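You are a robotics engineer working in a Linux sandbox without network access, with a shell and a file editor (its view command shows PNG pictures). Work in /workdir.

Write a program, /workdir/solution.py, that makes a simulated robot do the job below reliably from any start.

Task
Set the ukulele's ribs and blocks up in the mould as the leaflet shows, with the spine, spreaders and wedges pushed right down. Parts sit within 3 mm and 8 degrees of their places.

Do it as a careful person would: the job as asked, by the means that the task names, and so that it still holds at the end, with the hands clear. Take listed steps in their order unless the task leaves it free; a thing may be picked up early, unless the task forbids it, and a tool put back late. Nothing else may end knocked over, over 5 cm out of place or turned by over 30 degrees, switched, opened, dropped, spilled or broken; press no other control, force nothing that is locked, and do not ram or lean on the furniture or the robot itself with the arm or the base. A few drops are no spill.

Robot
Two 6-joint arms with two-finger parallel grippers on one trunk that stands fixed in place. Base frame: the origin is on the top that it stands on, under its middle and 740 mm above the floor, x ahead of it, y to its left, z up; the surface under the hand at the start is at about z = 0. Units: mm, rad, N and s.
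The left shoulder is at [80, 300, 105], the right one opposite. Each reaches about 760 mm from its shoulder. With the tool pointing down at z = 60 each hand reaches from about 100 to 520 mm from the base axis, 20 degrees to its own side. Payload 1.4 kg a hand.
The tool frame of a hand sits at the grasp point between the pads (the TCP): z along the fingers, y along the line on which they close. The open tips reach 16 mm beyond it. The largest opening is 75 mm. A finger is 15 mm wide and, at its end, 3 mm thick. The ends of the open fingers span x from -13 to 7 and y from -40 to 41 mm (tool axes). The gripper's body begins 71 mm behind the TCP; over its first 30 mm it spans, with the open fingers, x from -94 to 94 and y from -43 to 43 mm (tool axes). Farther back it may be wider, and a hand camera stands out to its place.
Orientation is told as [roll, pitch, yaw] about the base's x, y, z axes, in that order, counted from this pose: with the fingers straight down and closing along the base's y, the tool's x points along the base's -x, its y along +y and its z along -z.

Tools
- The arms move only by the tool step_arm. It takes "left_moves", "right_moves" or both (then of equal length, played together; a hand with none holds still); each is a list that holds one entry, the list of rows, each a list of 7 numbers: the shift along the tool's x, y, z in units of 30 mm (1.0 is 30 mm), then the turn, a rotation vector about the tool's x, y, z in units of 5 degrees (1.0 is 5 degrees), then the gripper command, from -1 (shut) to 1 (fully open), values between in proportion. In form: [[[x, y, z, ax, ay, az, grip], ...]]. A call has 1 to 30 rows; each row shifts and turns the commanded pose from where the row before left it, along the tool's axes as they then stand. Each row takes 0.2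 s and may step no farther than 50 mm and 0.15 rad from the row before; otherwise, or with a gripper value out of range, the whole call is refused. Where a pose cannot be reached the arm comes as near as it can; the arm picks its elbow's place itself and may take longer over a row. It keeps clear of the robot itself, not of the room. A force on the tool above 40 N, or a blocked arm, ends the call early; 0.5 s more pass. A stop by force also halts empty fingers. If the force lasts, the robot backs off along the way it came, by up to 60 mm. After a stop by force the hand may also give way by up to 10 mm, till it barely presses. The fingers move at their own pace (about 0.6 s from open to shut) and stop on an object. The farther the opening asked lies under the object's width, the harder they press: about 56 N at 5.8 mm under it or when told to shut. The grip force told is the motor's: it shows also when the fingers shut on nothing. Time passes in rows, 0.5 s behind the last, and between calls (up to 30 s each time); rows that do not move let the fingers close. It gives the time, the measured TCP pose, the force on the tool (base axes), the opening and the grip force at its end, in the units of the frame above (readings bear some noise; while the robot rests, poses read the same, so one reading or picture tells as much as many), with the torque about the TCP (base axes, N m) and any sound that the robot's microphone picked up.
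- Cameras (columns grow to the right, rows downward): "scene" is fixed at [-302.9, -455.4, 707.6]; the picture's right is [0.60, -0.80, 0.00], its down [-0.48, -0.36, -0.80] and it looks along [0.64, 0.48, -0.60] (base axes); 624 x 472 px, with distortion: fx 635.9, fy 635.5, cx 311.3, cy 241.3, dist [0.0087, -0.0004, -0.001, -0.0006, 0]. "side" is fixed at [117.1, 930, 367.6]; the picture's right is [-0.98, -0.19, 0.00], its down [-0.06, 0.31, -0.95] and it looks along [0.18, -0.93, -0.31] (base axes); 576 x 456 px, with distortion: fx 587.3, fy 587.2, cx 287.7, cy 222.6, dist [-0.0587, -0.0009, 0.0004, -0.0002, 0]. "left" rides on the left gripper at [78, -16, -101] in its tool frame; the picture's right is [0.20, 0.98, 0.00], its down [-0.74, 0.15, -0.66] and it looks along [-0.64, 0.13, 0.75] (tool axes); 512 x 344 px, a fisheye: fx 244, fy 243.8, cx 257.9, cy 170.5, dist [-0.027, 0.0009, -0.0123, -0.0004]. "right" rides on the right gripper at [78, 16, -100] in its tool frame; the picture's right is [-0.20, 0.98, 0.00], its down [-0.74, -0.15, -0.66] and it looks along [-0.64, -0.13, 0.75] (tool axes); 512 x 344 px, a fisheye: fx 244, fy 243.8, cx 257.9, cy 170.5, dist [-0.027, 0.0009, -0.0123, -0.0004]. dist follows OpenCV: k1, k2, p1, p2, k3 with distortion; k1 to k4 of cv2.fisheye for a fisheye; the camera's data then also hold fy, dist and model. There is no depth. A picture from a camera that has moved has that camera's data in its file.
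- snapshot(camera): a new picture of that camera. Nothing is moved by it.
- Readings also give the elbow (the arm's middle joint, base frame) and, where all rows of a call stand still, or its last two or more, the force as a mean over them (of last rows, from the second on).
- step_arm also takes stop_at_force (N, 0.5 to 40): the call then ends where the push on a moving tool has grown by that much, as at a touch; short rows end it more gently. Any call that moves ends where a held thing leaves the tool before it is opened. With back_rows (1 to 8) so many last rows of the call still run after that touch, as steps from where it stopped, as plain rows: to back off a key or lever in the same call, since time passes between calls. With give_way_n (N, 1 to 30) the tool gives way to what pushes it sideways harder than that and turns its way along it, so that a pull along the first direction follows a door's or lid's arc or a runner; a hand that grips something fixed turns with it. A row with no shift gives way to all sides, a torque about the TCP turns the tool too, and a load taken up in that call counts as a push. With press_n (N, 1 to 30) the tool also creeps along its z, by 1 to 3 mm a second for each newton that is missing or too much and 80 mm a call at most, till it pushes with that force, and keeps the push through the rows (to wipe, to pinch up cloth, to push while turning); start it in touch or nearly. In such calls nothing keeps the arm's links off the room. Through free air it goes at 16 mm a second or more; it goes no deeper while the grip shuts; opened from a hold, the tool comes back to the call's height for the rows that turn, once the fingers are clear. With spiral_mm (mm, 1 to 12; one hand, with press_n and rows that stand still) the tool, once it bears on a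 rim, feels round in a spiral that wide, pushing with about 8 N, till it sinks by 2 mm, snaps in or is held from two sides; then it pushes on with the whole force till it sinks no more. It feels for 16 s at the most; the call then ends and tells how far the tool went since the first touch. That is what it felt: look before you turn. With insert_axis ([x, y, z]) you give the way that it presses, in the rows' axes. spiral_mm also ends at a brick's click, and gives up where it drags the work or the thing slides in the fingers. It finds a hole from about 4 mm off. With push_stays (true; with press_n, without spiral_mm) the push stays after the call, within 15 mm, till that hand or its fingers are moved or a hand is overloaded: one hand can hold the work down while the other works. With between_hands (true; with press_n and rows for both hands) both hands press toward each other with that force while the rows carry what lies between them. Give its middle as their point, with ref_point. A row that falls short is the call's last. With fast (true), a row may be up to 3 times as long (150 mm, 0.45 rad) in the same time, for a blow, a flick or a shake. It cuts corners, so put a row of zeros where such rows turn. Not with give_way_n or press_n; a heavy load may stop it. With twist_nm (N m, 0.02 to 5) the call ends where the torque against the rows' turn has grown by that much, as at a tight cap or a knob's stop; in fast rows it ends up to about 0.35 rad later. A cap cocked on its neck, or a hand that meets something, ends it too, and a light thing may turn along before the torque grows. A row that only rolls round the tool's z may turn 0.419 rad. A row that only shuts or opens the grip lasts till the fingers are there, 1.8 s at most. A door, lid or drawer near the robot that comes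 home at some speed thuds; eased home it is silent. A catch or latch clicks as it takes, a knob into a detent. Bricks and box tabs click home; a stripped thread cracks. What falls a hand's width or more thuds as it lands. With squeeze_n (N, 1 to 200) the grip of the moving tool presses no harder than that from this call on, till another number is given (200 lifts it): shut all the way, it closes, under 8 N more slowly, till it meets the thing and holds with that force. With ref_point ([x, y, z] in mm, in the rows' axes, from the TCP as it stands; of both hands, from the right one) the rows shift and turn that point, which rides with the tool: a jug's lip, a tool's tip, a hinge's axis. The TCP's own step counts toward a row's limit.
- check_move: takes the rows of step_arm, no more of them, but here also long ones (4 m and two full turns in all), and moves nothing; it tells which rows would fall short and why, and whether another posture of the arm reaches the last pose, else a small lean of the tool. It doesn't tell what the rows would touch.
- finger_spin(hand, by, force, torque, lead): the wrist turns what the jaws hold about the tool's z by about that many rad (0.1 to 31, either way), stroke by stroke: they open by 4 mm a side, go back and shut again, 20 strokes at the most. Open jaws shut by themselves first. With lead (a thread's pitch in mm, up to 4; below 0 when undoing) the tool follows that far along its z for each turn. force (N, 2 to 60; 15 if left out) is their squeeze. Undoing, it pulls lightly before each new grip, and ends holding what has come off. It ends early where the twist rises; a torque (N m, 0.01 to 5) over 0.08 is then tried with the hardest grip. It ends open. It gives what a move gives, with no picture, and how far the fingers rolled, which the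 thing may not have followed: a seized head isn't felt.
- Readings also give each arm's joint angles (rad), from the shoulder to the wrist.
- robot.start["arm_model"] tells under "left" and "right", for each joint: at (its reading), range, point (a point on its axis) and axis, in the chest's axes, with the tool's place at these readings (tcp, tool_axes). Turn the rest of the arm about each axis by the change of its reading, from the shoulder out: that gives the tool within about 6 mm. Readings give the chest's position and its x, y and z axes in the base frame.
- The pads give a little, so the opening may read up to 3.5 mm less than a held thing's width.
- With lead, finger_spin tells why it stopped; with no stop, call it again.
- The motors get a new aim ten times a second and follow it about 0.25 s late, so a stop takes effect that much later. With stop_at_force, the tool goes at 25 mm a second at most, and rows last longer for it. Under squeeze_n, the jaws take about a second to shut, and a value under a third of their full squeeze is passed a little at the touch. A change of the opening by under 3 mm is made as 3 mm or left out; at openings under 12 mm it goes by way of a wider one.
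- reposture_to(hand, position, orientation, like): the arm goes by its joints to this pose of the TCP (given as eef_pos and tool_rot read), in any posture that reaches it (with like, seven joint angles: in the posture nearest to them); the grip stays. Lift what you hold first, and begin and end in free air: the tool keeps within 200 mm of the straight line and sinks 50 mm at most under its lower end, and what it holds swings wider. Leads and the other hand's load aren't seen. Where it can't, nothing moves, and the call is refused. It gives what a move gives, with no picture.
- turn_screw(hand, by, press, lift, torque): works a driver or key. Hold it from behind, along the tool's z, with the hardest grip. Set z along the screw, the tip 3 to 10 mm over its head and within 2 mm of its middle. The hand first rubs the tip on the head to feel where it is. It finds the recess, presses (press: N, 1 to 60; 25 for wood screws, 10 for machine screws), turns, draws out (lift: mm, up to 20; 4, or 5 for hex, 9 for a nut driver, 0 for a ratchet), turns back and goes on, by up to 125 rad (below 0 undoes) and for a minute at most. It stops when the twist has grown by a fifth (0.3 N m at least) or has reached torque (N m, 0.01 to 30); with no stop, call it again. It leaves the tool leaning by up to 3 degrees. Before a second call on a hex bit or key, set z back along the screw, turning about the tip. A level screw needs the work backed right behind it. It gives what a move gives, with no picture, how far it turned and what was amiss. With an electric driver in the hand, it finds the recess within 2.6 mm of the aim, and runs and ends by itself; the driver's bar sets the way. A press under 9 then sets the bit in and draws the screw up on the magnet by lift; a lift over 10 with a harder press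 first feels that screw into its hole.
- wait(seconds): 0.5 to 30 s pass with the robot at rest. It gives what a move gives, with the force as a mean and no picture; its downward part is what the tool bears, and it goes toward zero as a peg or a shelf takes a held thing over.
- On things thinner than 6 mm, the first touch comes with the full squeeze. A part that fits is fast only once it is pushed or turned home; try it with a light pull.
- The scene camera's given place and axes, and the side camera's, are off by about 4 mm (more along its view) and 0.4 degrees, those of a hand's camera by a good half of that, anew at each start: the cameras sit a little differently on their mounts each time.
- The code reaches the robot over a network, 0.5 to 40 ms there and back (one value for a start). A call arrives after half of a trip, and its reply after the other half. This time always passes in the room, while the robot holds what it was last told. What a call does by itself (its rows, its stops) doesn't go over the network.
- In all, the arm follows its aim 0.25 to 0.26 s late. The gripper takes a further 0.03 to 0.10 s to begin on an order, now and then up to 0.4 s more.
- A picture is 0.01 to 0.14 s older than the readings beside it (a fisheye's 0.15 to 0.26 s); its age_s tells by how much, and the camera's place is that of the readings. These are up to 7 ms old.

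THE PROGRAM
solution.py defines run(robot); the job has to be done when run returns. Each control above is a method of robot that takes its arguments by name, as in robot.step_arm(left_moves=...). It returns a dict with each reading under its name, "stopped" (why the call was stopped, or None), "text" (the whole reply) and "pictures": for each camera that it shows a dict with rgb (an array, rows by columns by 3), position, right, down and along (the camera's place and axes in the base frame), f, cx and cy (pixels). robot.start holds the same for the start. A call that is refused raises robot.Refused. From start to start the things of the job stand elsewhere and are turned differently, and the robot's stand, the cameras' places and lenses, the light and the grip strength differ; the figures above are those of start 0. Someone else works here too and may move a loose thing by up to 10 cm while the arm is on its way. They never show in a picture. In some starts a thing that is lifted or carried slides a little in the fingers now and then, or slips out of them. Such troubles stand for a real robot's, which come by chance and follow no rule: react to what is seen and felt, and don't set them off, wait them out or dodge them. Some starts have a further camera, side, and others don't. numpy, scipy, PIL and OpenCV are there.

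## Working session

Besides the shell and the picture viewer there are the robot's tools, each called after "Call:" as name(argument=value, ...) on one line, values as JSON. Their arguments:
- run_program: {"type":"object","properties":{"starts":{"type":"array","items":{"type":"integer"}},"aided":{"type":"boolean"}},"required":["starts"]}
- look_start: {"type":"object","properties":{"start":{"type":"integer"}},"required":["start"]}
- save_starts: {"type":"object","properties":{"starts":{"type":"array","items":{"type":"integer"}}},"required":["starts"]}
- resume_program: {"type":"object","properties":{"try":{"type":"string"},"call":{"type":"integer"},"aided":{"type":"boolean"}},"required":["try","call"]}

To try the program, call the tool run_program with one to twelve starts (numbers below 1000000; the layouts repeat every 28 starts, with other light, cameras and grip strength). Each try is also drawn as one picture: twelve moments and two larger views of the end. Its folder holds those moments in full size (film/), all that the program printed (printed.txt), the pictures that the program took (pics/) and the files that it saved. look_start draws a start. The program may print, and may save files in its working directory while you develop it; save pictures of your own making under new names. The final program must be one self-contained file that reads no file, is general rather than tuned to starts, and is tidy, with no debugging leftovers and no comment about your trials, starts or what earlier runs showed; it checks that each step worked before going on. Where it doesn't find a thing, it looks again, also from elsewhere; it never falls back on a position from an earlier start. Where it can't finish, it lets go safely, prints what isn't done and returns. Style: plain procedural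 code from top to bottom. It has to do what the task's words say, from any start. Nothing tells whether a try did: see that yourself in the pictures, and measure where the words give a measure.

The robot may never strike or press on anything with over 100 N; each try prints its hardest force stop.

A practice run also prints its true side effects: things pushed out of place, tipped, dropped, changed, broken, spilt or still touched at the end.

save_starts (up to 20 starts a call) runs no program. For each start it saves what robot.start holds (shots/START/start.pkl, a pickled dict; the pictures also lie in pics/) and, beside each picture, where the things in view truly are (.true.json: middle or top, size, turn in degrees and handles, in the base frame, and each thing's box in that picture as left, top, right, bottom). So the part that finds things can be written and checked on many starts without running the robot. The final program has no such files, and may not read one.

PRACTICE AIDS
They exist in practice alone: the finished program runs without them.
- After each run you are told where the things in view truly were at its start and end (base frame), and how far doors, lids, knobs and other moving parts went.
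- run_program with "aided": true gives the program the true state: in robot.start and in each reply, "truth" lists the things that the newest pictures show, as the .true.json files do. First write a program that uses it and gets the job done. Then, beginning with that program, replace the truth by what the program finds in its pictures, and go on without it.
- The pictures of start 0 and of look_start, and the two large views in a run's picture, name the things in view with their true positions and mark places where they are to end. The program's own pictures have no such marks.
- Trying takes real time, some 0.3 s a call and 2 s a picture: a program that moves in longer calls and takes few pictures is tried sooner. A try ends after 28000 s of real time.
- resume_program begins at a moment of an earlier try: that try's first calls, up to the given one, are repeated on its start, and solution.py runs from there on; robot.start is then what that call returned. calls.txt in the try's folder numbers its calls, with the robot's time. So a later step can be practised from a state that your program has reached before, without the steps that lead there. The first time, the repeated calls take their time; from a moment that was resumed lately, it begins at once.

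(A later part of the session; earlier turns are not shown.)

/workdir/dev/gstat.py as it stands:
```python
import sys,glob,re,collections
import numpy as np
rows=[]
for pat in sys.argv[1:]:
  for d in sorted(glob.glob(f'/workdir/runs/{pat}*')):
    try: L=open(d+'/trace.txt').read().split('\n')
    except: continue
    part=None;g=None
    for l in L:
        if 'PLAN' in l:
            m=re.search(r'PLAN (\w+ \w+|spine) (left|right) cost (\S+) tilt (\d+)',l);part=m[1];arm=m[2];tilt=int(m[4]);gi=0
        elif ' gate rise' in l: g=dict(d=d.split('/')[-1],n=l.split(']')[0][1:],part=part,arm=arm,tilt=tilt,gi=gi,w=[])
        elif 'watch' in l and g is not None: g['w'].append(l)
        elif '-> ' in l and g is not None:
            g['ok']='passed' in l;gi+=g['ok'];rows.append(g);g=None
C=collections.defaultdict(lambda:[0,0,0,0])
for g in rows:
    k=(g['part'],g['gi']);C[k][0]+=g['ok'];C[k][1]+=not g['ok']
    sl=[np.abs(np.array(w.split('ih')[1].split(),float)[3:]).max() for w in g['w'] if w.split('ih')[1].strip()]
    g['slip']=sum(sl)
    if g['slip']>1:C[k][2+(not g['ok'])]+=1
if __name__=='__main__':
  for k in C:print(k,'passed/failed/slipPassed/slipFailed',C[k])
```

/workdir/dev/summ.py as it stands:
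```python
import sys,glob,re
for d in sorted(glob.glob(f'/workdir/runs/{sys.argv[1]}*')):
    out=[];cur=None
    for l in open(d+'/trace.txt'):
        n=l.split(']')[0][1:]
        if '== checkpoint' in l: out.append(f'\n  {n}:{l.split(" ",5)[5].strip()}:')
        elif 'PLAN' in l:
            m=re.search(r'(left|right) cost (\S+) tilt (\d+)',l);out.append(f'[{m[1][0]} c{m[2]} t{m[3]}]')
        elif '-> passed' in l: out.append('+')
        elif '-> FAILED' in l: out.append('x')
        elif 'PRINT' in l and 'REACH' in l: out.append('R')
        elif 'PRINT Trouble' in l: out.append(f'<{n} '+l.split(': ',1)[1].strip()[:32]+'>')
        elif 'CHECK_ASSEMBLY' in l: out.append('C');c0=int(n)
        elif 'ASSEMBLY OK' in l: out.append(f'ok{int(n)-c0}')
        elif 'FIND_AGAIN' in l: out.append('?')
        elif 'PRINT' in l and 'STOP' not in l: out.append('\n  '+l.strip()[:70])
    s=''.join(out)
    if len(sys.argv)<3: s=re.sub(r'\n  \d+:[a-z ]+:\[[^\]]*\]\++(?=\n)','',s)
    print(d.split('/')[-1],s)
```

Call:
run_program(starts=[108,109,110,111,113,115,129,128,120,121,122,123])

```text
start 108: the program ran to its end; ended at 1266 s after 863 calls; force stops 0; side effects: none; picture: runs/044_start108/film.png
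truly, at the start (base frame, mm): bent mahogany rib middle [360.0, -110.0, 28.0], turned -90.0 degrees; bent mahogany rib middle [360.0, 250.0, 28.0], turned 90.0 degrees; wide neck block middle [217.0, -97.0, 36.0], turned -124.0 degrees; narrow tail block middle [89.0, 156.0, 36.0], turned 156.0 degrees; notched spine middle [384.0, -217.0, 20.0], turned 160.0 degrees; long spreader middle [422.0, 359.0, 24.0], turned 30.0 degrees; short spreader middle [187.0, -200.0, 24.0], turned -93.0 degrees; medium spreader middle [198.0, 366.0, 24.0], turned 52.0 degrees; walnut wedge middle [425.0, -82.0, 48.0], turned 0.0 degrees; walnut wedge middle [425.0, 222.0, 48.0], turned 0.0 degrees; brass saddle middle [328.0, 406.0, 7.0], turned -90.0 degrees; brass thumb nut middle [278.0, 408.0, 5.0], turned -90.0 degrees; brass saddle middle [328.0, 454.0, 7.0], turned -90.0 degrees; black tailpiece middle [380.0, 490.0, 6.0], turned 0.0 degrees; silver bridge bar middle [437.0, 490.0, 6.0], turned 0.0 degrees; brass thumb nut middle [278.0, 457.0, 5.0], turned -90.0 degrees
truly, at the end (base frame, mm): bent mahogany rib middle [359.0, 30.0, 43.0], turned -90.0 degrees; bent mahogany rib middle [359.0, 110.0, 43.0], turned 90.0 degrees; wide neck block middle [466.0, 70.0, 46.0], turned -90.0 degrees; narrow tail block middle [252.0, 70.0, 46.0], turned -91.0 degrees; notched spine middle [360.0, 71.0, 30.0], turned 0.0 degrees; long spreader middle [300.0, 70.0, 39.0], turned -90.0 degrees; short spreader middle [382.0, 70.0, 39.0], turned -90.0 degrees; medium spreader middle [428.0, 71.0, 39.0], turned 91.0 degrees; walnut wedge middle [268.0, 69.0, 54.0], turned 0.0 degrees; walnut wedge middle [451.0, 70.0, 54.0], turned 0.0 degrees; large volume potentiometer middle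 [119.0, -485.0, 18.0], turned -90.0 degrees; large volume potentiometer middle [189.0, -485.0, 18.0], turned -90.0 degrees; white spacer collar middle [227.0, 498.0, 4.0], turned -90.0 degrees; blue tone potentiometer middle [259.0, -485.0, 18.0], turned -90.0 degrees; brass thumb nut middle [278.0, 457.0, 5.0], turned -90.0 degrees; brass thumb nut middle [278.0, 408.0, 5.0], turned -90.0 degrees
[307] Trouble while setting the spine: it does not go into its place.
[475] Trouble while setting the short spreader: it does not go into its place.
[670] Trouble while setting the medium spreader: it does not go into its place.
[798]    [798] REACH ["left hand out of reach, approached as far as the arm can: row 1 (row 1: the arm can't take that pose from this posture; short by 0.0 mm and 0.052 rad)"]
[863] All parts are in their places.
calls 863 cpu 145 t 1266.0

start 109: the program ran to its end; ended at 928 s after 608 calls; force stops 0; side effects: none; picture: runs/044_start109/film.png
truly, at the start (base frame, mm): bent mahogany rib middle [360.0, -110.0, 28.0], turned -90.0 degrees; bent mahogany rib middle [360.0, 250.0, 28.0], turned 90.0 degrees; wide neck block middle [276.0, -77.0, 36.0], turned -95.0 degrees; narrow tail block middle [228.0, 227.0, 36.0], turned -85.0 degrees; notched spine middle [387.0, -258.0, 20.0], turned -131.0 degrees; long spreader middle [505.0, 369.0, 24.0], turned 171.0 degrees; short spreader middle [184.0, -206.0, 24.0], turned 32.0 degrees; medium spreader middle [274.0, 354.0, 24.0], turned 10.0 degrees; walnut wedge middle [425.0, -82.0, 48.0], turned 0.0 degrees; walnut wedge middle [425.0, 222.0, 48.0], turned 0.0 degrees; brass saddle middle [328.0, 406.0, 7.0], turned -90.0 degrees; brass thumb nut middle [278.0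, 408.0, 5.0], turned -90.0 degrees; brass saddle middle [328.0, 454.0, 7.0], turned -90.0 degrees; black tailpiece middle [380.0, 490.0, 6.0], turned 0.0 degrees; silver bridge bar middle [437.0, 490.0, 6.0], turned 0.0 degrees; black jack socket middle [328.0, -485.0, 11.0], turned -90.0 degrees
truly, at the end (base frame, mm): bent mahogany rib middle [359.0, 30.0, 43.0], turned -90.0 degrees; bent mahogany rib middle [359.0, 110.0, 43.0], turned 90.0 degrees; wide neck block middle [466.0, 70.0, 46.0], turned -90.0 degrees; narrow tail block middle [252.0, 70.0, 46.0], turned -90.0 degrees; notched spine middle [359.0, 70.0, 30.0], turned 0.0 degrees; long spreader middle [300.0, 69.0, 39.0], turned 90.0 degrees; short spreader middle [381.0, 70.0, 39.0], turned 90.0 degrees; medium spreader middle [428.0, 71.0, 39.0], turned -90.0 degrees; walnut wedge middle [451.0, 70.0, 54.0], turned 0.0 degrees; walnut wedge middle [267.0, 71.0, 54.0], turned -1.0 degrees; large volume potentiometer middle [119.0, -485.0, 18.0], turned -90.0 degrees; large volume potentiometer middle [189.0, -485.0, 18.0], turned -90.0 degrees; white spacer collar middle [227.0, 498.0, 4.0], turned -90.0 degrees; white spacer collar middle [227.0, 550.0, 4.0], turned -90.0 degrees; brass thumb nut middle [278.0, 457.0, 5.0], turned -90.0 degrees; brass thumb nut middle [278.0, 408.0, 5.0], turned -90.0 degrees
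[97] Trouble while setting the right rib: the right rib was not where it had been.
[398] Trouble while setting the short spreader: it does not go into its place.
[608] All parts are in their places.
calls 608 cpu 124 t 927.6

start 110: the program ran to its end; ended at 933 s after 576 calls; force stops 0; side effects: none; picture: runs/044_start110/film.png
truly, at the start (base frame, mm): bent mahogany rib middle [371.0, -222.0, 28.0], turned -85.0 degrees; bent mahogany rib middle [360.0, 150.0, 28.0], turned 90.0 degrees; wide neck block middle [261.0, -188.0, 36.0], turned -66.0 degrees; narrow tail block middle [108.0, 123.0, 36.0], turned -26.0 degrees; notched spine middle [427.0, -333.0, 20.0], turned -20.0 degrees; long spreader middle [468.0, 256.0, 24.0], turned 7.0 degrees; short spreader middle [267.0, -311.0, 24.0], turned 164.0 degrees; medium spreader middle [199.0, 255.0, 24.0], turned 4.0 degrees; walnut wedge middle [425.0, -182.0, 48.0], turned 0.0 degrees; walnut wedge middle [425.0, 122.0, 48.0], turned 0.0 degrees; brass saddle middle [328.0, 306.0, 7.0], turned -90.0 degrees; brass saddle middle [328.0, 354.0, 7.0], turned -90.0 degrees; black tailpiece middle [380.0, 390.0, 6.0], turned 0.0 degrees; silver bridge bar middle [437.0, 390.0, 6.0], turned 0.0 degrees; brass thumb nut middle [278.0, 308.0, 5.0], turned -90.0 degrees; brass saddle middle [328.0, 402.0, 7.0], turned -90.0 degrees
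truly, at the end (base frame, mm): bent mahogany rib middle [359.0, -70.0, 43.0], turned -90.0 degrees; bent mahogany rib middle [359.0, 10.0, 43.0], turned 90.0 degrees; wide neck block middle [466.0, -30.0, 46.0], turned -90.0 degrees; narrow tail block middle [252.0, -30.0, 46.0], turned 89.0 degrees; notched spine middle [359.0, -30.0, 30.0], turned 0.0 degrees; long spreader middle [300.0, -30.0, 39.0], turned -90.0 degrees; short spreader middle [382.0, -30.0, 39.0], turned -90.0 degrees; medium spreader middle [428.0, -30.0, 39.0], turned 90.0 degrees; walnut wedge middle [451.0, -31.0, 54.0], turned 0.0 degrees; walnut wedge middle [267.0, -29.0, 54.0], turned -1.0 degrees; white spacer collar middle [227.0, 450.0, 4.0], turned -90.0 degrees; white spacer collar middle [227.0, 398.0, 4.0], turned -90.0 degrees; brass thumb nut middle [278.0, 455.0, 5.0], turned -90.0 degrees; brass thumb nut middle [278.0, 406.0, 5.0], turned -90.0 degrees; large volume potentiometer middle [119.0, -585.0, 18.0], turned -90.0 degrees; large volume potentiometer middle [189.0, -585.0, 18.0], turned -90.0 degrees
[256] Trouble while setting the long spreader: a pose is out of reach.
[258] Trouble while setting the long spreader: a pose is out of reach.
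[576] All parts are in their places.
calls 576 cpu 106 t 933.0

start 111: the program ran to its end; ended at 896 s after 629 calls; force stops 0; side effects: none; picture: runs/044_start111/film.png
truly, at the start (base frame, mm): bent mahogany rib middle [360.0, -310.0, 28.0], turned -90.0 degrees; bent mahogany rib middle [358.0, 55.0, 28.0], turned 91.0 degrees; wide neck block middle [295.0, -282.0, 36.0], turned -88.0 degrees; narrow tail block middle [149.0, -29.0, 36.0], turned 112.0 degrees; notched spine middle [444.0, -432.0, 20.0], turned 140.0 degrees; long spreader middle [432.0, 139.0, 24.0], turned 1.0 degrees; short spreader middle [154.0, -434.0, 24.0], turned -97.0 degrees; medium spreader middle [163.0, 69.0, 24.0], turned 29.0 degrees; walnut wedge middle [425.0, -282.0, 48.0], turned 0.0 degrees; walnut wedge middle [425.0, 22.0, 48.0], turned 0.0 degrees; black tailpiece middle [380.0, 290.0, 6.0], turned 0.0 degrees; silver bridge bar middle [437.0, 290.0, 6.0], turned 0.0 degrees; brass saddle middle [328.0, 302.0, 7.0], turned -90.0 degrees; brass saddle middle [328.0, 254.0, 7.0], turned -90.0 degrees; brass saddle middle [328.0, 350.0, 7.0], turned -90.0 degrees; brass saddle middle [328.0, 206.0, 7.0], turned -90.0 degrees
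truly, at the end (base frame, mm): bent mahogany rib middle [359.0, -170.0, 43.0], turned -90.0 degrees; bent mahogany rib middle [359.0, -90.0, 43.0], turned 90.0 degrees; wide neck block middle [466.0, -130.0, 46.0], turned -90.0 degrees; narrow tail block middle [252.0, -130.0, 46.0], turned 90.0 degrees; notched spine middle [360.0, -129.0, 30.0], turned 0.0 degrees; long spreader middle [300.0, -130.0, 39.0], turned -89.0 degrees; short spreader middle [382.0, -130.0, 39.0], turned 90.0 degrees; medium spreader middle [428.0, -130.0, 39.0], turned -90.0 degrees; walnut wedge middle [451.0, -129.0, 54.0], turned 0.0 degrees; walnut wedge middle [267.0, -131.0, 54.0], turned 2.0 degrees; brass thumb nut middle [278.0, 306.0, 5.0], turned -90.0 degrees; large volume potentiometer middle [119.0, -685.0, 18.0], turned -90.0 degrees; brass saddle middle [328.0, 350.0, 7.0], turned -90.0 degrees; large volume potentiometer middle [189.0, -685.0, 18.0], turned -90.0 degrees; teal bass body middle [345.0, 592.0, 33.0], turned -90.0 degrees; brass thumb nut middle [278.0, 257.0, 5.0], turned -90.0 degrees
[173] Trouble while setting the right rib: it does not go into its place.
[629] All parts are in their places.
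calls 629 cpu 81 t 895.5

start 113: the program ran to its end; ended at 789 s after 508 calls; force stops 0; side effects: none; picture: runs/044_start113/film.png
truly, at the start (base frame, mm): bent mahogany rib middle [366.0, -214.0, 28.0], turned -90.0 degrees; bent mahogany rib middle [360.0, 150.0, 28.0], turned 90.0 degrees; wide neck block middle [208.0, -238.0, 36.0], turned 95.0 degrees; narrow tail block middle [199.0, 69.0, 36.0], turned 174.0 degrees; notched spine middle [433.0, -390.0, 20.0], turned -70.0 degrees; long spreader middle [392.0, 243.0, 24.0], turned -24.0 degrees; short spreader middle [256.0, -395.0, 24.0], turned -95.0 degrees; medium spreader middle [163.0, 131.0, 24.0], turned 15.0 degrees; walnut wedge middle [425.0, -182.0, 48.0], turned 0.0 degrees; walnut wedge middle [425.0, 122.0, 48.0], turned 0.0 degrees; brass saddle middle [328.0, 306.0, 7.0], turned -90.0 degrees; brass saddle middle [328.0, 354.0, 7.0], turned -90.0 degrees; black tailpiece middle [380.0, 390.0, 6.0], turned 0.0 degrees; silver bridge bar middle [437.0, 390.0, 6.0], turned 0.0 degrees; brass thumb nut middle [278.0, 308.0, 5.0], turned -90.0 degrees; brass saddle middle [328.0, 402.0, 7.0], turned -90.0 degrees
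truly, at the end (base frame, mm): bent mahogany rib middle [360.0, -70.0, 43.0], turned -90.0 degrees; bent mahogany rib middle [360.0, 10.0, 43.0], turned 90.0 degrees; wide neck block middle [466.0, -30.0, 46.0], turned 90.0 degrees; narrow tail block middle [252.0, -30.0, 46.0], turned 91.0 degrees; notched spine middle [359.0, -30.0, 30.0], turned 0.0 degrees; long spreader middle [300.0, -30.0, 39.0], turned -90.0 degrees; short spreader middle [382.0, -30.0, 39.0], turned 90.0 degrees; medium spreader middle [428.0, -30.0, 39.0], turned 90.0 degrees; walnut wedge middle [451.0, -31.0, 54.0], turned 0.0 degrees; walnut wedge middle [267.0, -31.0, 54.0], turned 1.0 degrees; white spacer collar middle [227.0, 450.0, 4.0], turned -90.0 degrees; white spacer collar middle [227.0, 398.0, 4.0], turned -90.0 degrees; large volume potentiometer middle [119.0, -585.0, 18.0], turned -90.0 degrees; brass thumb nut middle [278.0, 455.0, 5.0], turned -90.0 degrees; brass thumb nut middle [278.0, 406.0, 5.0], turned -90.0 degrees; large volume potentiometer middle [189.0, -585.0, 18.0], turned -90.0 degrees
[411]    [411] REACH ["right hand out of reach, approached as far as the arm can: row 1 (row 1: the arm can't take that pose from this posture; short by 0.0 mm and 0.07 rad)"]
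[508] All parts are in their places.
calls 508 cpu 93 t 789.3

start 115: the program ran to its end; ended at 689 s after 483 calls; force stops 0; side effects: none; picture: runs/044_start115/film.png
truly, at the start (base frame, mm): bent mahogany rib middle [351.0, -421.0, 28.0], turned -89.0 degrees; bent mahogany rib middle [360.0, -50.0, 28.0], turned 90.0 degrees; wide neck block middle [283.0, -384.0, 36.0], turned -115.0 degrees; narrow tail block middle [104.0, -100.0, 36.0], turned 137.0 degrees; notched spine middle [307.0, -558.0, 20.0], turned 7.0 degrees; long spreader middle [556.0, 35.0, 24.0], turned -173.0 degrees; short spreader middle [162.0, -469.0, 24.0], turned -20.0 degrees; medium spreader middle [200.0, 69.0, 24.0], turned -33.0 degrees; walnut wedge middle [425.0, -382.0, 48.0], turned 0.0 degrees; walnut wedge middle [425.0, -78.0, 48.0], turned 0.0 degrees; brass saddle middle [328.0, 250.0, 7.0], turned -90.0 degrees; black tailpiece middle [380.0, 190.0, 6.0], turned 0.0 degrees; silver bridge bar middle [437.0, 190.0, 6.0], turned 0.0 degrees; brass saddle middle [328.0, 202.0, 7.0], turned -90.0 degrees; brass thumb nut middle [278.0, 255.0, 5.0], turned -90.0 degrees; brass thumb nut middle [278.0, 206.0, 5.0], turned -90.0 degrees
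truly, at the end (base frame, mm): bent mahogany rib middle [359.0, -270.0, 43.0], turned -90.0 degrees; bent mahogany rib middle [359.0, -190.0, 43.0], turned 90.0 degrees; wide neck block middle [466.0, -230.0, 46.0], turned -90.0 degrees; narrow tail block middle [252.0, -230.0, 46.0], turned 89.0 degrees; notched spine middle [359.0, -230.0, 30.0], turned 0.0 degrees; long spreader middle [300.0, -230.0, 39.0], turned -91.0 degrees; short spreader middle [382.0, -230.0, 39.0], turned -90.0 degrees; medium spreader middle [428.0, -230.0, 39.0], turned 90.0 degrees; walnut wedge middle [451.0, -229.0, 54.0], turned 0.0 degrees; walnut wedge middle [267.0, -229.0, 54.0], turned -1.0 degrees; teal bass body middle [345.0, 492.0, 33.0], turned -90.0 degrees; white spacer collar middle [227.0, 250.0, 4.0], turned -90.0 degrees; brass thumb nut middle [278.0, 255.0, 5.0], turned -90.0 degrees; blue battery middle [272.0, 728.0, 9.0], turned -90.0 degrees; white spacer collar middle [227.0, 198.0, 4.0], turned -90.0 degrees; brass saddle middle [328.0, 250.0, 7.0], turned -90.0 degrees
[483] All parts are in their places.
calls 483 cpu 80 t 689.0

start 129: the program ran to its end; ended at 840 s after 573 calls; force stops 0; side effects: none; picture: runs/044_start129/film.png
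truly, at the start (base frame, mm): bent mahogany rib middle [360.0, -60.0, 28.0], turned -90.0 degrees; bent mahogany rib middle [360.0, 300.0, 28.0], turned 90.0 degrees; wide neck block middle [372.0, -96.0, 36.0], turned -109.0 degrees; narrow tail block middle [313.0, 399.0, 36.0], turned -1.0 degrees; notched spine middle [439.0, -179.0, 20.0], turned -5.0 degrees; long spreader middle [489.0, 396.0, 24.0], turned -3.0 degrees; short spreader middle [103.0, -63.0, 24.0], turned 152.0 degrees; medium spreader middle [209.0, 388.0, 24.0], turned -16.0 degrees; walnut wedge middle [425.0, -32.0, 48.0], turned 0.0 degrees; walnut wedge middle [425.0, 272.0, 48.0], turned 0.0 degrees; brass thumb nut middle [278.0, 458.0, 5.0], turned -90.0 degrees; brass saddle middle [328.0, 456.0, 7.0], turned -90.0 degrees; brass thumb nut middle [278.0, 507.0, 5.0], turned -90.0 degrees; brass saddle middle [328.0, 504.0, 7.0], turned -90.0 degrees; brass thumb nut middle [278.0, 556.0, 5.0], turned -90.0 degrees; brass saddle middle [328.0, 552.0, 7.0], turned -90.0 degrees
truly, at the end (base frame, mm): bent mahogany rib middle [359.0, 80.0, 43.0], turned -90.0 degrees; bent mahogany rib middle [359.0, 160.0, 43.0], turned 90.0 degrees; wide neck block middle [466.0, 120.0, 46.0], turned -90.0 degrees; narrow tail block middle [252.0, 120.0, 46.0], turned -91.0 degrees; notched spine middle [360.0, 120.0, 30.0], turned 0.0 degrees; long spreader middle [300.0, 120.0, 39.0], turned -90.0 degrees; short spreader middle [382.0, 120.0, 39.0], turned 90.0 degrees; medium spreader middle [428.0, 120.0, 39.0], turned 90.0 degrees; walnut wedge middle [267.0, 121.0, 54.0], turned 0.0 degrees; walnut wedge middle [451.0, 120.0, 54.0], turned -1.0 degrees; large volume potentiometer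 middle [119.0, -435.0, 18.0], turned -90.0 degrees; large volume potentiometer middle [189.0, -435.0, 18.0], turned -90.0 degrees; brass thumb nut middle [278.0, 458.0, 5.0], turned -90.0 degrees; tapered control panel middle [120.0, -600.0, 11.0], turned -90.0 degrees; blue tone potentiometer middle [259.0, -435.0, 18.0], turned -90.0 degrees; white spacer collar middle [227.0, 548.0, 4.0], turned -90.0 degrees
[343]    [343] REACH ["right hand out of reach, approached as far as the arm can: row 1 (row 1: the arm can't take that pose from this posture; short by 0.0 mm and 0.052 rad)"]
[437] Trouble while setting the medium spreader: it does not go into its place.
[573] All parts are in their places.
calls 573 cpu 79 t 840.3

start 128: the program ran to its end; ended at 883 s after 595 calls; force stops 0; side effects: none; picture: runs/044_start128/film.png
truly, at the start (base frame, mm): bent mahogany rib middle [361.0, -94.0, 28.0], turned -97.0 degrees; bent mahogany rib middle [360.0, 300.0, 28.0], turned 90.0 degrees; wide neck block middle [387.0, -37.0, 36.0], turned -79.0 degrees; narrow tail block middle [139.0, 179.0, 36.0], turned 7.0 degrees; notched spine middle [429.0, -207.0, 20.0], turned 0.0 degrees; long spreader middle [440.0, 394.0, 24.0], turned 0.0 degrees; short spreader middle [133.0, -171.0, 24.0], turned 165.0 degrees; medium spreader middle [248.0, 394.0, 24.0], turned -1.0 degrees; walnut wedge middle [425.0, -32.0, 48.0], turned 0.0 degrees; walnut wedge middle [425.0, 272.0, 48.0], turned 0.0 degrees; black jack socket middle [328.0, -435.0, 11.0], turned -90.0 degrees; brass saddle middle [328.0, 456.0, 7.0], turned -90.0 degrees; blue tone potentiometer middle [259.0, -435.0, 18.0], turned -90.0 degrees; brass thumb nut middle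 [278.0, 458.0, 5.0], turned -90.0 degrees; brass saddle middle [328.0, 504.0, 7.0], turned -90.0 degrees; brass thumb nut middle [278.0, 507.0, 5.0], turned -90.0 degrees
truly, at the end (base frame, mm): bent mahogany rib middle [359.0, 80.0, 43.0], turned -90.0 degrees; bent mahogany rib middle [359.0, 160.0, 43.0], turned 90.0 degrees; wide neck block middle [466.0, 120.0, 46.0], turned -90.0 degrees; narrow tail block middle [252.0, 120.0, 46.0], turned 89.0 degrees; notched spine middle [360.0, 120.0, 30.0], turned 0.0 degrees; long spreader middle [300.0, 120.0, 39.0], turned -90.0 degrees; short spreader middle [382.0, 120.0, 39.0], turned 90.0 degrees; medium spreader middle [429.0, 121.0, 39.0], turned -90.0 degrees; walnut wedge middle [268.0, 120.0, 54.0], turned -1.0 degrees; walnut wedge middle [451.0, 120.0, 54.0], turned 0.0 degrees; large volume potentiometer middle [119.0, -435.0, 18.0], turned -90.0 degrees; large volume potentiometer middle [189.0, -435.0, 18.0], turned -90.0 degrees; blue tone potentiometer middle [259.0, -435.0, 18.0], turned -90.0 degrees; white spacer collar middle [227.0, 548.0, 4.0], turned -90.0 degrees; brass thumb nut middle [278.0, 458.0, 5.0], turned -90.0 degrees; brass thumb nut middle [278.0, 507.0, 5.0], turned -90.0 degrees
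[457] Trouble while setting the medium spreader: it does not go into its place.
[595] All parts are in their places.
calls 595 cpu 114 t 882.6

start 120: the program ran to its end; ended at 921 s after 597 calls; force stops 0; side effects: none; picture: runs/044_start120/film.png
truly, at the start (base frame, mm): bent mahogany rib middle [360.0, -310.0, 28.0], turned -90.0 degrees; bent mahogany rib middle [360.0, 50.0, 28.0], turned 90.0 degrees; wide neck block middle [283.0, -279.0, 36.0], turned -72.0 degrees; narrow tail block middle [290.0, 126.0, 36.0], turned 103.0 degrees; notched spine middle [348.0, -485.0, 20.0], turned 95.0 degrees; long spreader middle [409.0, 134.0, 24.0], turned -177.0 degrees; short spreader middle [191.0, -413.0, 24.0], turned 164.0 degrees; medium spreader middle [141.0, 120.0, 24.0], turned -18.0 degrees; walnut wedge middle [425.0, -282.0, 48.0], turned 0.0 degrees; walnut wedge middle [425.0, 22.0, 48.0], turned 0.0 degrees; black tailpiece middle [380.0, 290.0, 6.0], turned 0.0 degrees; silver bridge bar middle [437.0, 290.0, 6.0], turned 0.0 degrees; brass saddle middle [328.0, 302.0, 7.0], turned -90.0 degrees; brass saddle middle [328.0, 254.0, 7.0], turned -90.0 degrees; brass saddle middle [328.0, 350.0, 7.0], turned -90.0 degrees; brass saddle middle [328.0, 206.0, 7.0], turned -90.0 degrees
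truly, at the end (base frame, mm): bent mahogany rib middle [359.0, -170.0, 43.0], turned -90.0 degrees; bent mahogany rib middle [359.0, -90.0, 43.0], turned 90.0 degrees; wide neck block middle [466.0, -130.0, 46.0], turned -90.0 degrees; narrow tail block middle [252.0, -130.0, 46.0], turned 91.0 degrees; notched spine middle [359.0, -130.0, 30.0], turned 0.0 degrees; long spreader middle [300.0, -130.0, 39.0], turned 90.0 degrees; short spreader middle [382.0, -130.0, 39.0], turned -90.0 degrees; medium spreader middle [428.0, -131.0, 39.0], turned -90.0 degrees; walnut wedge middle [267.0, -130.0, 54.0], turned 1.0 degrees; walnut wedge middle [451.0, -131.0, 54.0], turned 1.0 degrees; white spacer collar middle [227.0, 350.0, 4.0], turned -90.0 degrees; brass thumb nut middle [278.0, 355.0, 5.0], turned -90.0 degrees; white spacer collar middle [227.0, 298.0, 4.0], turned -90.0 degrees; large volume potentiometer middle [119.0, -685.0, 18.0], turned -90.0 degrees; brass thumb nut middle [278.0, 306.0, 5.0], turned -90.0 degrees; large volume potentiometer middle [189.0, -685.0, 18.0], turned -90.0 degrees
[304]    [304] REACH ["left hand out of reach, approached as far as the arm can: row 1 (row 1: the arm can't take that pose from this posture; short by 0.0 mm and 0.052 rad)"]
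[323]    [323] STOP stopped in row 1 (right hand): the held thing left the tool; the commanded pose is now the measured one
[323] Trouble while setting the short spreader: stopped in row 1 (right hand): the held thing left the tool; the commanded pose is now the measured one.
[457] Trouble while setting the medium spreader: it does not go into its place.
[517]    [517] REACH ["right hand out of reach, approached as far as the arm can: row 1 (row 1: the arm can't take that pose from this posture; short by 0.0 mm and 0.052 rad)"]
[597] All parts are in their places.
calls 597 cpu 109 t 921.4

start 121: the program ran to its end; ended at 772 s after 577 calls; force stops 0; side effects: none; picture: runs/044_start121/film.png
truly, at the start (base frame, mm): bent mahogany rib middle [360.0, -60.0, 28.0], turned -90.0 degrees; bent mahogany rib middle [364.0, 315.0, 28.0], turned 86.0 degrees; wide neck block middle [171.0, 93.0, 36.0], turned -73.0 degrees; narrow tail block middle [139.0, 256.0, 36.0], turned -51.0 degrees; notched spine middle [351.0, -171.0, 20.0], turned -18.0 degrees; long spreader middle [458.0, 397.0, 24.0], turned 178.0 degrees; short spreader middle [115.0, -151.0, 24.0], turned -44.0 degrees; medium spreader middle [235.0, 444.0, 24.0], turned 87.0 degrees; walnut wedge middle [425.0, -32.0, 48.0], turned 0.0 degrees; walnut wedge middle [425.0, 272.0, 48.0], turned 0.0 degrees; black jack socket middle [328.0, -435.0, 11.0], turned -90.0 degrees; brass saddle middle [328.0, 456.0, 7.0], turned -90.0 degrees; blue tone potentiometer middle [259.0, -435.0, 18.0], turned -90.0 degrees; brass thumb nut middle [278.0, 458.0, 5.0], turned -90.0 degrees; brass saddle middle [328.0, 504.0, 7.0], turned -90.0 degrees; brass thumb nut middle [278.0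, 507.0, 5.0], turned -90.0 degrees
truly, at the end (base frame, mm): bent mahogany rib middle [360.0, 80.0, 43.0], turned -90.0 degrees; bent mahogany rib middle [360.0, 160.0, 43.0], turned 90.0 degrees; wide neck block middle [466.0, 120.0, 46.0], turned 90.0 degrees; narrow tail block middle [252.0, 121.0, 46.0], turned 89.0 degrees; notched spine middle [360.0, 120.0, 30.0], turned 0.0 degrees; long spreader middle [300.0, 121.0, 39.0], turned 90.0 degrees; short spreader middle [382.0, 121.0, 39.0], turned -90.0 degrees; medium spreader middle [428.0, 121.0, 39.0], turned -92.0 degrees; walnut wedge middle [451.0, 120.0, 54.0], turned 0.0 degrees; walnut wedge middle [267.0, 121.0, 54.0], turned 0.0 degrees; large volume potentiometer middle [119.0, -435.0, 18.0], turned -90.0 degrees; large volume potentiometer middle [189.0, -435.0, 18.0], turned -90.0 degrees; blue tone potentiometer middle [259.0, -435.0, 18.0], turned -90.0 degrees; tapered control panel middle [120.0, -600.0, 11.0], turned -90.0 degrees; white spacer collar middle [227.0, 548.0, 4.0], turned -90.0 degrees; brass thumb nut middle [278.0, 458.0, 5.0], turned -90.0 degrees
[577] All parts are in their places.
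calls 577 cpu 108 t 772.1

start 122: the program ran to its end; ended at 740 s after 471 calls; force stops 0; side effects: none; picture: runs/044_start122/film.png
truly, at the start (base frame, mm): bent mahogany rib middle [360.0, -310.0, 28.0], turned -90.0 degrees; bent mahogany rib middle [360.0, 50.0, 28.0], turned 90.0 degrees; wide neck block middle [172.0, -204.0, 36.0], turned -82.0 degrees; narrow tail block middle [219.0, 12.0, 36.0], turned -69.0 degrees; notched spine middle [469.0, -469.0, 20.0], turned 114.0 degrees; long spreader middle [489.0, 172.0, 24.0], turned 166.0 degrees; short spreader middle [321.0, -416.0, 24.0], turned -124.0 degrees; medium spreader middle [154.0, 146.0, 24.0], turned -56.0 degrees; walnut wedge middle [425.0, -282.0, 48.0], turned 0.0 degrees; walnut wedge middle [425.0, 22.0, 48.0], turned 0.0 degrees; black tailpiece middle [380.0, 290.0, 6.0], turned 0.0 degrees; silver bridge bar middle [437.0, 290.0, 6.0], turned 0.0 degrees; brass saddle middle [328.0, 302.0, 7.0], turned -90.0 degrees; brass saddle middle [328.0, 254.0, 7.0], turned -90.0 degrees; brass saddle middle [328.0, 350.0, 7.0], turned -90.0 degrees; brass saddle middle [328.0, 206.0, 7.0], turned -90.0 degrees
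truly, at the end (base frame, mm): bent mahogany rib middle [359.0, -170.0, 43.0], turned -90.0 degrees; bent mahogany rib middle [359.0, -90.0, 43.0], turned 90.0 degrees; wide neck block middle [466.0, -130.0, 46.0], turned -90.0 degrees; narrow tail block middle [252.0, -130.0, 46.0], turned -90.0 degrees; notched spine middle [359.0, -130.0, 30.0], turned 0.0 degrees; long spreader middle [300.0, -130.0, 39.0], turned 90.0 degrees; short spreader middle [382.0, -130.0, 39.0], turned 90.0 degrees; medium spreader middle [428.0, -130.0, 39.0], turned -90.0 degrees; walnut wedge middle [268.0, -131.0, 54.0], turned 0.0 degrees; walnut wedge middle [451.0, -129.0, 54.0], turned 0.0 degrees; white spacer collar middle [227.0, 350.0, 4.0], turned -90.0 degrees; brass thumb nut middle [278.0, 355.0, 5.0], turned -90.0 degrees; white spacer collar middle [227.0, 298.0, 4.0], turned -90.0 degrees; brass thumb nut middle [278.0, 306.0, 5.0], turned -90.0 degrees; brass saddle middle [328.0, 350.0, 7.0], turned -90.0 degrees; teal bass body middle [345.0, 592.0, 33.0], turned -90.0 degrees
[471] All parts are in their places.
calls 471 cpu 90 t 740.5

start 123: the program ran to its end; ended at 788 s after 511 calls; force stops 0; side effects: none; picture: runs/044_start123/film.png
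truly, at the start (base frame, mm): bent mahogany rib middle [360.0, -60.0, 28.0], turned -90.0 degrees; bent mahogany rib middle [360.0, 300.0, 28.0], turned 90.0 degrees; wide neck block middle [233.0, -54.0, 36.0], turned -86.0 degrees; narrow tail block middle [160.0, 191.0, 36.0], turned -110.0 degrees; notched spine middle [398.0, -212.0, 20.0], turned -123.0 degrees; long spreader middle [459.0, 416.0, 24.0], turned 20.0 degrees; short spreader middle [213.0, -204.0, 24.0], turned 173.0 degrees; medium spreader middle [294.0, 395.0, 24.0], turned -22.0 degrees; walnut wedge middle [425.0, -32.0, 48.0], turned 0.0 degrees; walnut wedge middle [425.0, 272.0, 48.0], turned 0.0 degrees; black jack socket middle [328.0, -435.0, 11.0], turned -90.0 degrees; brass saddle middle [328.0, 456.0, 7.0], turned -90.0 degrees; blue tone potentiometer middle [259.0, -435.0, 18.0], turned -90.0 degrees; brass thumb nut middle [278.0, 458.0, 5.0], turned -90.0 degrees; brass saddle middle [328.0, 504.0, 7.0], turned -90.0 degrees; brass thumb nut middle [278.0, 507.0, 5.0], turned -90.0 degrees
truly, at the end (base frame, mm): bent mahogany rib middle [359.0, 80.0, 43.0], turned -90.0 degrees; bent mahogany rib middle [359.0, 160.0, 43.0], turned 90.0 degrees; wide neck block middle [466.0, 120.0, 46.0], turned -90.0 degrees; narrow tail block middle [252.0, 120.0, 46.0], turned -90.0 degrees; notched spine middle [360.0, 120.0, 30.0], turned 0.0 degrees; long spreader middle [300.0, 119.0, 39.0], turned -90.0 degrees; short spreader middle [382.0, 120.0, 39.0], turned -90.0 degrees; medium spreader middle [428.0, 121.0, 39.0], turned -89.0 degrees; walnut wedge middle [451.0, 120.0, 54.0], turned 0.0 degrees; walnut wedge middle [268.0, 121.0, 54.0], turned 0.0 degrees; large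 volume potentiometer middle [119.0, -435.0, 18.0], turned -90.0 degrees; large volume potentiometer middle [189.0, -435.0, 18.0], turned -90.0 degrees; tapered control panel middle [120.0, -600.0, 11.0], turned -90.0 degrees; brass thumb nut middle [278.0, 458.0, 5.0], turned -90.0 degrees; brass thumb nut middle [278.0, 507.0, 5.0], turned -90.0 degrees; blue tone potentiometer middle [259.0, -435.0, 18.0], turned -90.0 degrees
[511] All parts are in their places.
calls 511 cpu 85 t 788.2
```

```bash
cd /workdir; cp -r src dev/src_044; python3 dev/gstat.py 044; python3 dev/summ.py 044 | cut -c1-330
```

```text
('left rib', 0) passed/failed/slipPassed/slipFailed [12, 3, 0, 1]
('right rib', 0) passed/failed/slipPassed/slipFailed [13, 0, 0, 0]
('right rib', 1) passed/failed/slipPassed/slipFailed [12, 7, 0, 4]
('neck block', 0) passed/failed/slipPassed/slipFailed [12, 0, 0, 0]
('neck block', 1) passed/failed/slipPassed/slipFailed [12, 0, 2, 0]
('tail block', 0) passed/failed/slipPassed/slipFailed [12, 0, 0, 0]
('tail block', 1) passed/failed/slipPassed/slipFailed [12, 2, 1, 0]
('spine', 0) passed/failed/slipPassed/slipFailed [12, 6, 0, 0]
('long spreader', 0) passed/failed/slipPassed/slipFailed [12, 2, 2, 1]
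('long spreader', 1) passed/failed/slipPassed/slipFailed [12, 1, 0, 0]
('long spreader', 2) passed/failed/slipPassed/slipFailed [12, 4, 0, 0]
('short spreader', 0) passed/failed/slipPassed/slipFailed [14, 1, 0, 0]
('short spreader', 1) passed/failed/slipPassed/slipFailed [12, 15, 0, 0]
('short spreader', 2) passed/failed/slipPassed/slipFailed [12, 0, 0, 0]
('medium spreader', 0) passed/failed/slipPassed/slipFailed [16, 0, 0, 0]
('medium spreader', 1) passed/failed/slipPassed/slipFailed [13, 20, 0, 1]
('medium spreader', 2) passed/failed/slipPassed/slipFailed [12, 6, 1, 0]
('neck wedge', 0) passed/failed/slipPassed/slipFailed [12, 0, 0, 0]
('neck wedge', 1) passed/failed/slipPassed/slipFailed [12, 3, 0, 0]
('neck wedge', 2) passed/failed/slipPassed/slipFailed [12, 0, 0, 0]
('tail wedge', 0) passed/failed/slipPassed/slipFailed [12, 0, 0, 0]
('tail wedge', 1) passed/failed/slipPassed/slipFailed [12, 0, 0, 0]
('tail wedge', 2) passed/failed/slipPassed/slipFailed [12, 1, 0, 0]
044_start108 
  191:spine:[r c3.6 t8]xxxxxx<307 it does not go into its place.>Cok2
  394:short spreader:[l c2.8 t16]+xxxxxx<475 it does not go into its place.>Cok2
  486:short spreader:[l c2.3 t8]+xxx++
  566:medium spreader:[l c3.9 t0]+xxxxxx<670 it does not go into its place.>Cok4
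  689:medium spreader:[l c2.3 t8]+x++
  753:neck wedge:[l c2.8 t24]+++R
  801:tail wedge:[r c3.6 t28]+++Cok14
  [863] PRINT All parts are in their places.
044_start109 
  86:right rib:[r c2.6 t16]?<97 the right rib was not where it h>Cok2
  208:spine:[r c3.3 t0]
  313:short spreader:[l c5.9 t32]x+xxxxxx<398 it does not go into its place.>Cok5
  557:tail wedge:[l c3.1 t16]+++Cok10
  [608] PRINT All parts are in their places.
044_start110 
  239:long spreader:[l c2.2 t8]<256 a pose is out of reach.>Cok2<258 a pose is out of reach.>Cok2
  269:long spreader:[l c2.2 t8]++xxxx+
  421:medium spreader:[l c5.3 t24]
  526:tail wedge:[l c3.4 t24]+++Cok10
  [576] PRINT All parts are in their places.
044_start111 
  83:right rib:[r c2.1 t0]+xxxxxx<173 it does not go into its place.>Cok2
  184:right rib:[r c2.2 t8]+x+
  301:spine:[r c3.4 t0]
  516:neck wedge:[r c3.0 t24]+xx++
  578:tail wedge:[r c3.9 t28]+++Cok6
  [629] PRINT All parts are in their places.
044_start113 
  121:neck block:[r c5.1 t8]
  246:long spreader:[l c2.3 t8]+x++
  364:medium spreader:[r c3.1 t16]+++R
  414:neck wedge:[r c3.1 t28]+x++
  454:tail wedge:[l c3.7 t28]+++Cok10
  [508] PRINT All parts are in their places.
044_start115 
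  56:left rib:[r c1.8 t0]x+
  432:tail wedge:[r c3.4 t16]++x+Cok6
  [483] PRINT All parts are in their places.
044_start120 
  201:spine:[r c3.3 t0]
  254:long spreader:[l c2.9 t24]+++R
  307:short spreader:[r c3.0 t8]<323 stopped in row 1 (right hand): t>Cok4
  328:short spreader:?[r c2.8 t8]+++
  383:medium spreader:[r c2.9 t16]+xxxxxx<457 it does not go into its place.>Cok2
  469:medium spreader:[r c2.7 t16]+++R
  559:tail wedge:[r c3.3 t16]+++Cok2
  [597] PRINT All parts are in their places.
044_start121 
  50:left rib:[l c1.8 t0]xx+
  188:tail block:[l c13.1 t36]
  536:tail wedge:[l c3.5 t16]+++Cok4
  [577] PRINT All parts are in their places.
044_start122 
  198:spine:[r c3.3 t8]
  429:tail wedge:[r c3.1 t8]+++Cok6
  [471] PRINT All parts are in their places.
044_start123 
  154:tail block:[l c2.1 t0]+x+
  197:spine:[r c3.2 t0]
  354:medium spreader:[l c2.4 t8]+x++
  470:tail wedge:[l c3.1 t8]+++Cok2
  [511] PRINT All parts are in their places.
044_start128 
  161:tail block:[l c3.4 t0]+x+
  346:medium spreader:[l c2.4 t8]++xxxxxx<457 it does not go into its place.>Cok2
  552:tail wedge:[l c3.2 t28]+++Cok4
  [595] PRINT All parts are in their places.
044_start129 
  221:long spreader:[l c2.2 t8]xx+++
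  293:short spreader:[r c5.0 t36]+++R
  346:medium spreader:[l c2.3 t8]+xxxxxx<437 it does not go into its place.>Cok2
  526:tail wedge:[l c4.0 t28]+++Cok2
  [573] PRINT All parts are in their places.
```

```bash
cd /workdir; show(){ awk -v a=$2 -v b=$3 '{n=substr($1,2,length($1)-2)+0} n>=a && n<=b' runs/$1/trace.txt | cut -c1-140; }; show 044_start129 346 400; echo; show 044_start120 383 425; echo;  show 044_start109 313 362
```

```text
[346] LETGO q0.81/111  23.0  -1.6  14.9   0.3  -0.1  90.5
[346]   check short spreader q0.81/111   0.5  -1.6   0.5   0.2   0.1   0.5
[346] SEATED short spreader   0.5  -1.6   0.0   0.0   0.0   0.5 t 542.0
[346] == checkpoint t 542.0 medium spreader
[349] PLAN medium spreader left cost 2.3 tilt 8 tcp [-31.3   0.   36.2] open 36 w 16.0 src [-151.  268.  -16.] tgt [ 68.   0.  14. -90.]
[361]    watch -219.5 266.2  29.1  -0.5  -0.5  73.6 q0.76/294 op15.2 [ 0 -1 -3] ih 
[361] TAKEN medium spreader off plan  -2.2   0.3   0.6  -0.0   0.2  -0.1 op 15.2
[363]    watch  -0.6  -2.8  57.5   0.4   1.2  -0.7 q0.68/1214 op15.2 [-5  3 -3] ih 
[363]   gate rise 54.8 aside [0. 0.]
[365]    watch   0.2  -0.5  48.6   1.0   0.9  -0.1 q0.68/1193 op15.2 [ 6 -3  1] ih 
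[367]    watch  -2.0   1.4  53.9   0.6   0.8  -0.1 q0.68/1194 op15.2 [ 4 -3  1] ih 
[369]    watch   1.5  -0.0  58.0  -0.1  -0.3  -0.2 q0.68/1206 op15.2 [ 6 -4  2] ih 
[371]    watch   1.8  -0.4  60.4  -0.3  -0.4   0.1 q0.69/1206 op15.2 [ 0  0 -4] ih 
[373]    watch   1.0  -0.7  46.8  -0.4  -0.2   0.4 q0.68/1180 op15.2 [ 5 -2  1] ih 
[373]   -> passed
[373]   gate rise 37.3 aside [0. 1.]
[375]    watch   0.6   0.5  40.7   3.5   0.3  -0.3 q0.68/1194 op15.2 [-5  3 -3] ih 
[377]    watch  -1.0   0.4  44.0   3.5  -0.0  -0.2 q0.68/1216 op15.2 [ 7 -3  1] ih 
[379]    watch   1.1   1.4  38.6   3.6  -0.9  -0.4 q0.62/1189 op15.2 [ 4 -5  2] ih 
[383]    watch  -6.4  -1.3  20.5   0.2   1.9  -0.7 q0.67/1068 op15.2 [ 5 -3  1] ih 
[383]   -> FAILED
[384]   gate rise 37.3 aside [0.  2.2]
[386]    watch  -0.1   0.4  43.1   3.0   0.1  -0.3 q0.66/1199 op15.2 [-5  2 -2] ih 
[388]    watch   0.5   0.6  43.8   3.1  -0.1  -0.1 q0.66/1204 op15.2 [ 2 -1 -2] ih 
[390]    watch   1.2   1.3  45.6   3.1  -0.4   0.2 q0.66/1209 op15.2 [-1 -1 -2] ih 
[392]    watch   3.3   1.2  34.8   3.4  -0.4  -0.5 q0.63/1165 op15.2 [ 0 -3  4] ih 
[396]    watch  -5.4  -1.2  21.8   0.0   1.7  -0.7 q0.66/1068 op15.2 [ 6 -4  1] ih 
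[396]   -> FAILED
[397]   gate rise 37.3 aside [ 0.  -0.2]
[399]    watch  -0.4   0.5  42.8   3.5   0.4  -0.2 q0.65/1204 op15.2 [-6  3 -3] ih 

[383] LETGO q0.78/99  22.8   0.3  15.2   0.1   0.3 -90.1
[383]   check short spreader q0.78/99   0.3   0.3   0.8   0.3   0.2  -0.1
[383] SEATED short spreader   0.3   0.3   0.0   0.0   0.0  -0.1 t 628.1
[383] == checkpoint t 628.1 medium spreader
[383] PLAN medium spreader right cost 2.9 tilt 16 tcp [-27.5  -0.   36. ] open 36 w 16.0 src [-219.  249.  -17.] tgt [ 68.   0.  14. -90.]
[395]    watch -288.2 251.7  32.5  -0.4   0.4  71.4 q0.00/0 FREE op15.2 [ 2  0 -3] ih 
[395] TAKEN medium spreader off plan   0.7   0.0   2.1  -0.3   0.2  -0.4 op 15.2
[397]    watch   8.9  -1.0  73.0   0.8  -1.7  -0.2 q0.60/809 op15.2 [-1  1  1] ih 
[397]   gate rise 54.8 aside [0. 0.]
[399]    watch   0.7   0.2  63.2   0.2  -0.4  -0.5 q0.58/871 op15.2 [7 2 2] ih 
[401]    watch   0.4  -0.6  55.4  -0.3   0.2   0.4 q0.58/885 op15.2 [0 0 1] ih 
[403]    watch  -0.8   0.1  46.2  -0.0   0.3  -0.2 q0.57/876 op15.2 [8 3 1] ih 
[403]   -> passed
[403]   gate rise 37.3 aside [0. 1.]
[405]    watch  -1.2   1.4  43.6   3.1   0.3   0.2 q0.57/862 op15.2 [8 3 1] ih 
[407]    watch   0.9   2.5  36.5   4.0  -0.1  -0.3 q0.50/833 FREE op15.2 [7 2 2] ih 
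[411]    watch  -4.4  -0.4  20.2   0.1   1.1  -0.0 q0.56/856 op15.2 [-7 -3 -3] ih 
[411]   -> FAILED
[412]   gate rise 37.3 aside [0.  2.2]
[414]    watch  -1.9   2.0  43.1   2.8   0.2   0.1 q0.57/859 op15.2 [6 4 1] ih 
[416]    watch   1.3   3.3  37.0   4.0  -0.2  -0.1 q0.48/833 FREE op15.2 [6 2 2] ih 
[420]    watch  -4.8  -0.1  19.5   0.6   1.3  -0.2 q0.56/864 op15.2 [-6 -2 -1] ih 
[420]   -> FAILED
[421]   gate rise 37.3 aside [ 0.  -0.2]
[423]    watch  -0.0   2.4  43.9   3.6   0.2  -0.0 q0.57/860 op15.2 [7 4 1] ih 
[425]    watch   2.6   2.6  37.6   3.9  -1.0   0.1 q0.57/833 op15.2 [6 2 2] ih 

[313] LETGO q0.82/96 -57.9   1.6  15.2   0.4  -0.3 -89.9
[313]   check long spreader q0.82/96   1.6   1.6   0.8   0.1  -0.4   0.1
[313] SEATED long spreader   1.6   1.6   0.0   0.0   0.0   0.1 t 528.5
[313] == checkpoint t 528.5 short spreader
[313] PLAN short spreader left cost 5.9 tilt 32 tcp [-18.2   0.   49.9] open 36 w 16.0 src [-176. -273.   31.] tgt [22.  0. 14. 90.]
[323]    watch -196.3 -275.7  29.0  -0.2  -0.5 -58.7 q0.45/8 FREE op15.1 [-5 10 -2] ih 
[323] TAKEN short spreader off plan   1.2  -0.1  -3.0  -0.1  -0.1  -0.2 op 15.1
[325]    watch  -0.2   2.7  59.5   0.8   0.5   0.5 q0.56/991 op15.1 [ 6 -1  0] ih 
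[325]   gate rise 54.8 aside [0. 0.]
[327]    watch   1.3   2.3  57.1   0.4   0.1   0.6 q0.57/988 op15.1 [ 5 -2  1] ih 
[329]    watch   0.3  -0.5  57.0  -0.1  -0.3  -0.3 q0.57/979 op15.1 [ 5 -1  0] ih 
[331]    watch  -1.5  -4.9  51.9  -1.3  -0.2  -0.3 q0.56/959 op15.1 [1 1 4] ih 
[331]   -> FAILED
[332]   gate rise 54.8 aside [0.  1.2]
[334]    watch  -1.4   1.2  57.2   0.3   0.2   0.2 q0.57/988 op15.1 [-6  0 -2] ih 
[336]    watch  -0.5   2.9  57.1   0.2   0.3   0.1 q0.56/992 op15.1 [-5  1 -2] ih 
[338]    watch   2.0   0.1  59.5  -0.2   0.0   0.0 q0.57/976 op15.1 [-4  2 -1] ih 
[340]    watch   1.7   0.5  56.4  -0.0   0.1   0.4 q0.57/980 op15.1 [4 0 1] ih 
[342]    watch  -1.1   2.5  47.3   0.4  -0.4  -0.1 q0.56/1007 op15.1 [1 0 2] ih 
[342]   -> passed
[342]   gate rise 37.3 aside [0. 1.]
[344]    watch  -3.2   3.3  41.9   4.3   0.6   0.1 q0.57/1129 op15.1 [-5  2 -2] ih 
[346]    watch  -0.7   2.6  43.1   4.4   0.1  -0.1 q0.57/1124 op15.1 [-6  3 -2] ih 
[348]    watch   1.5   4.1  34.8   4.2   0.4   0.6 q0.56/1129 op15.1 [ 0 -2  2] ih 
[352]    watch  -5.1   3.3  22.9   1.7   1.2  -0.4 q0.54/1106 op15.1 [ 5 -2  0] ih 
[352]   -> FAILED
[353]   gate rise 37.3 aside [0.  2.2]
[355]    watch  -2.1   3.7  42.8   4.3   0.7   0.1 q0.59/1124 op15.1 [-4  3 -2] ih 
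[357]    watch   1.3   4.0  33.9   4.7  -0.4  -0.6 q0.59/1152 op15.1 [-1 -2  2] ih 
[361]    watch  -4.6   3.3  23.2   1.7   0.8  -0.6 q0.55/1107 op15.1 [ 4 -2  1] ih 
[361]   -> FAILED
[362]   gate rise 37.3 aside [ 0.  -0.2]
```

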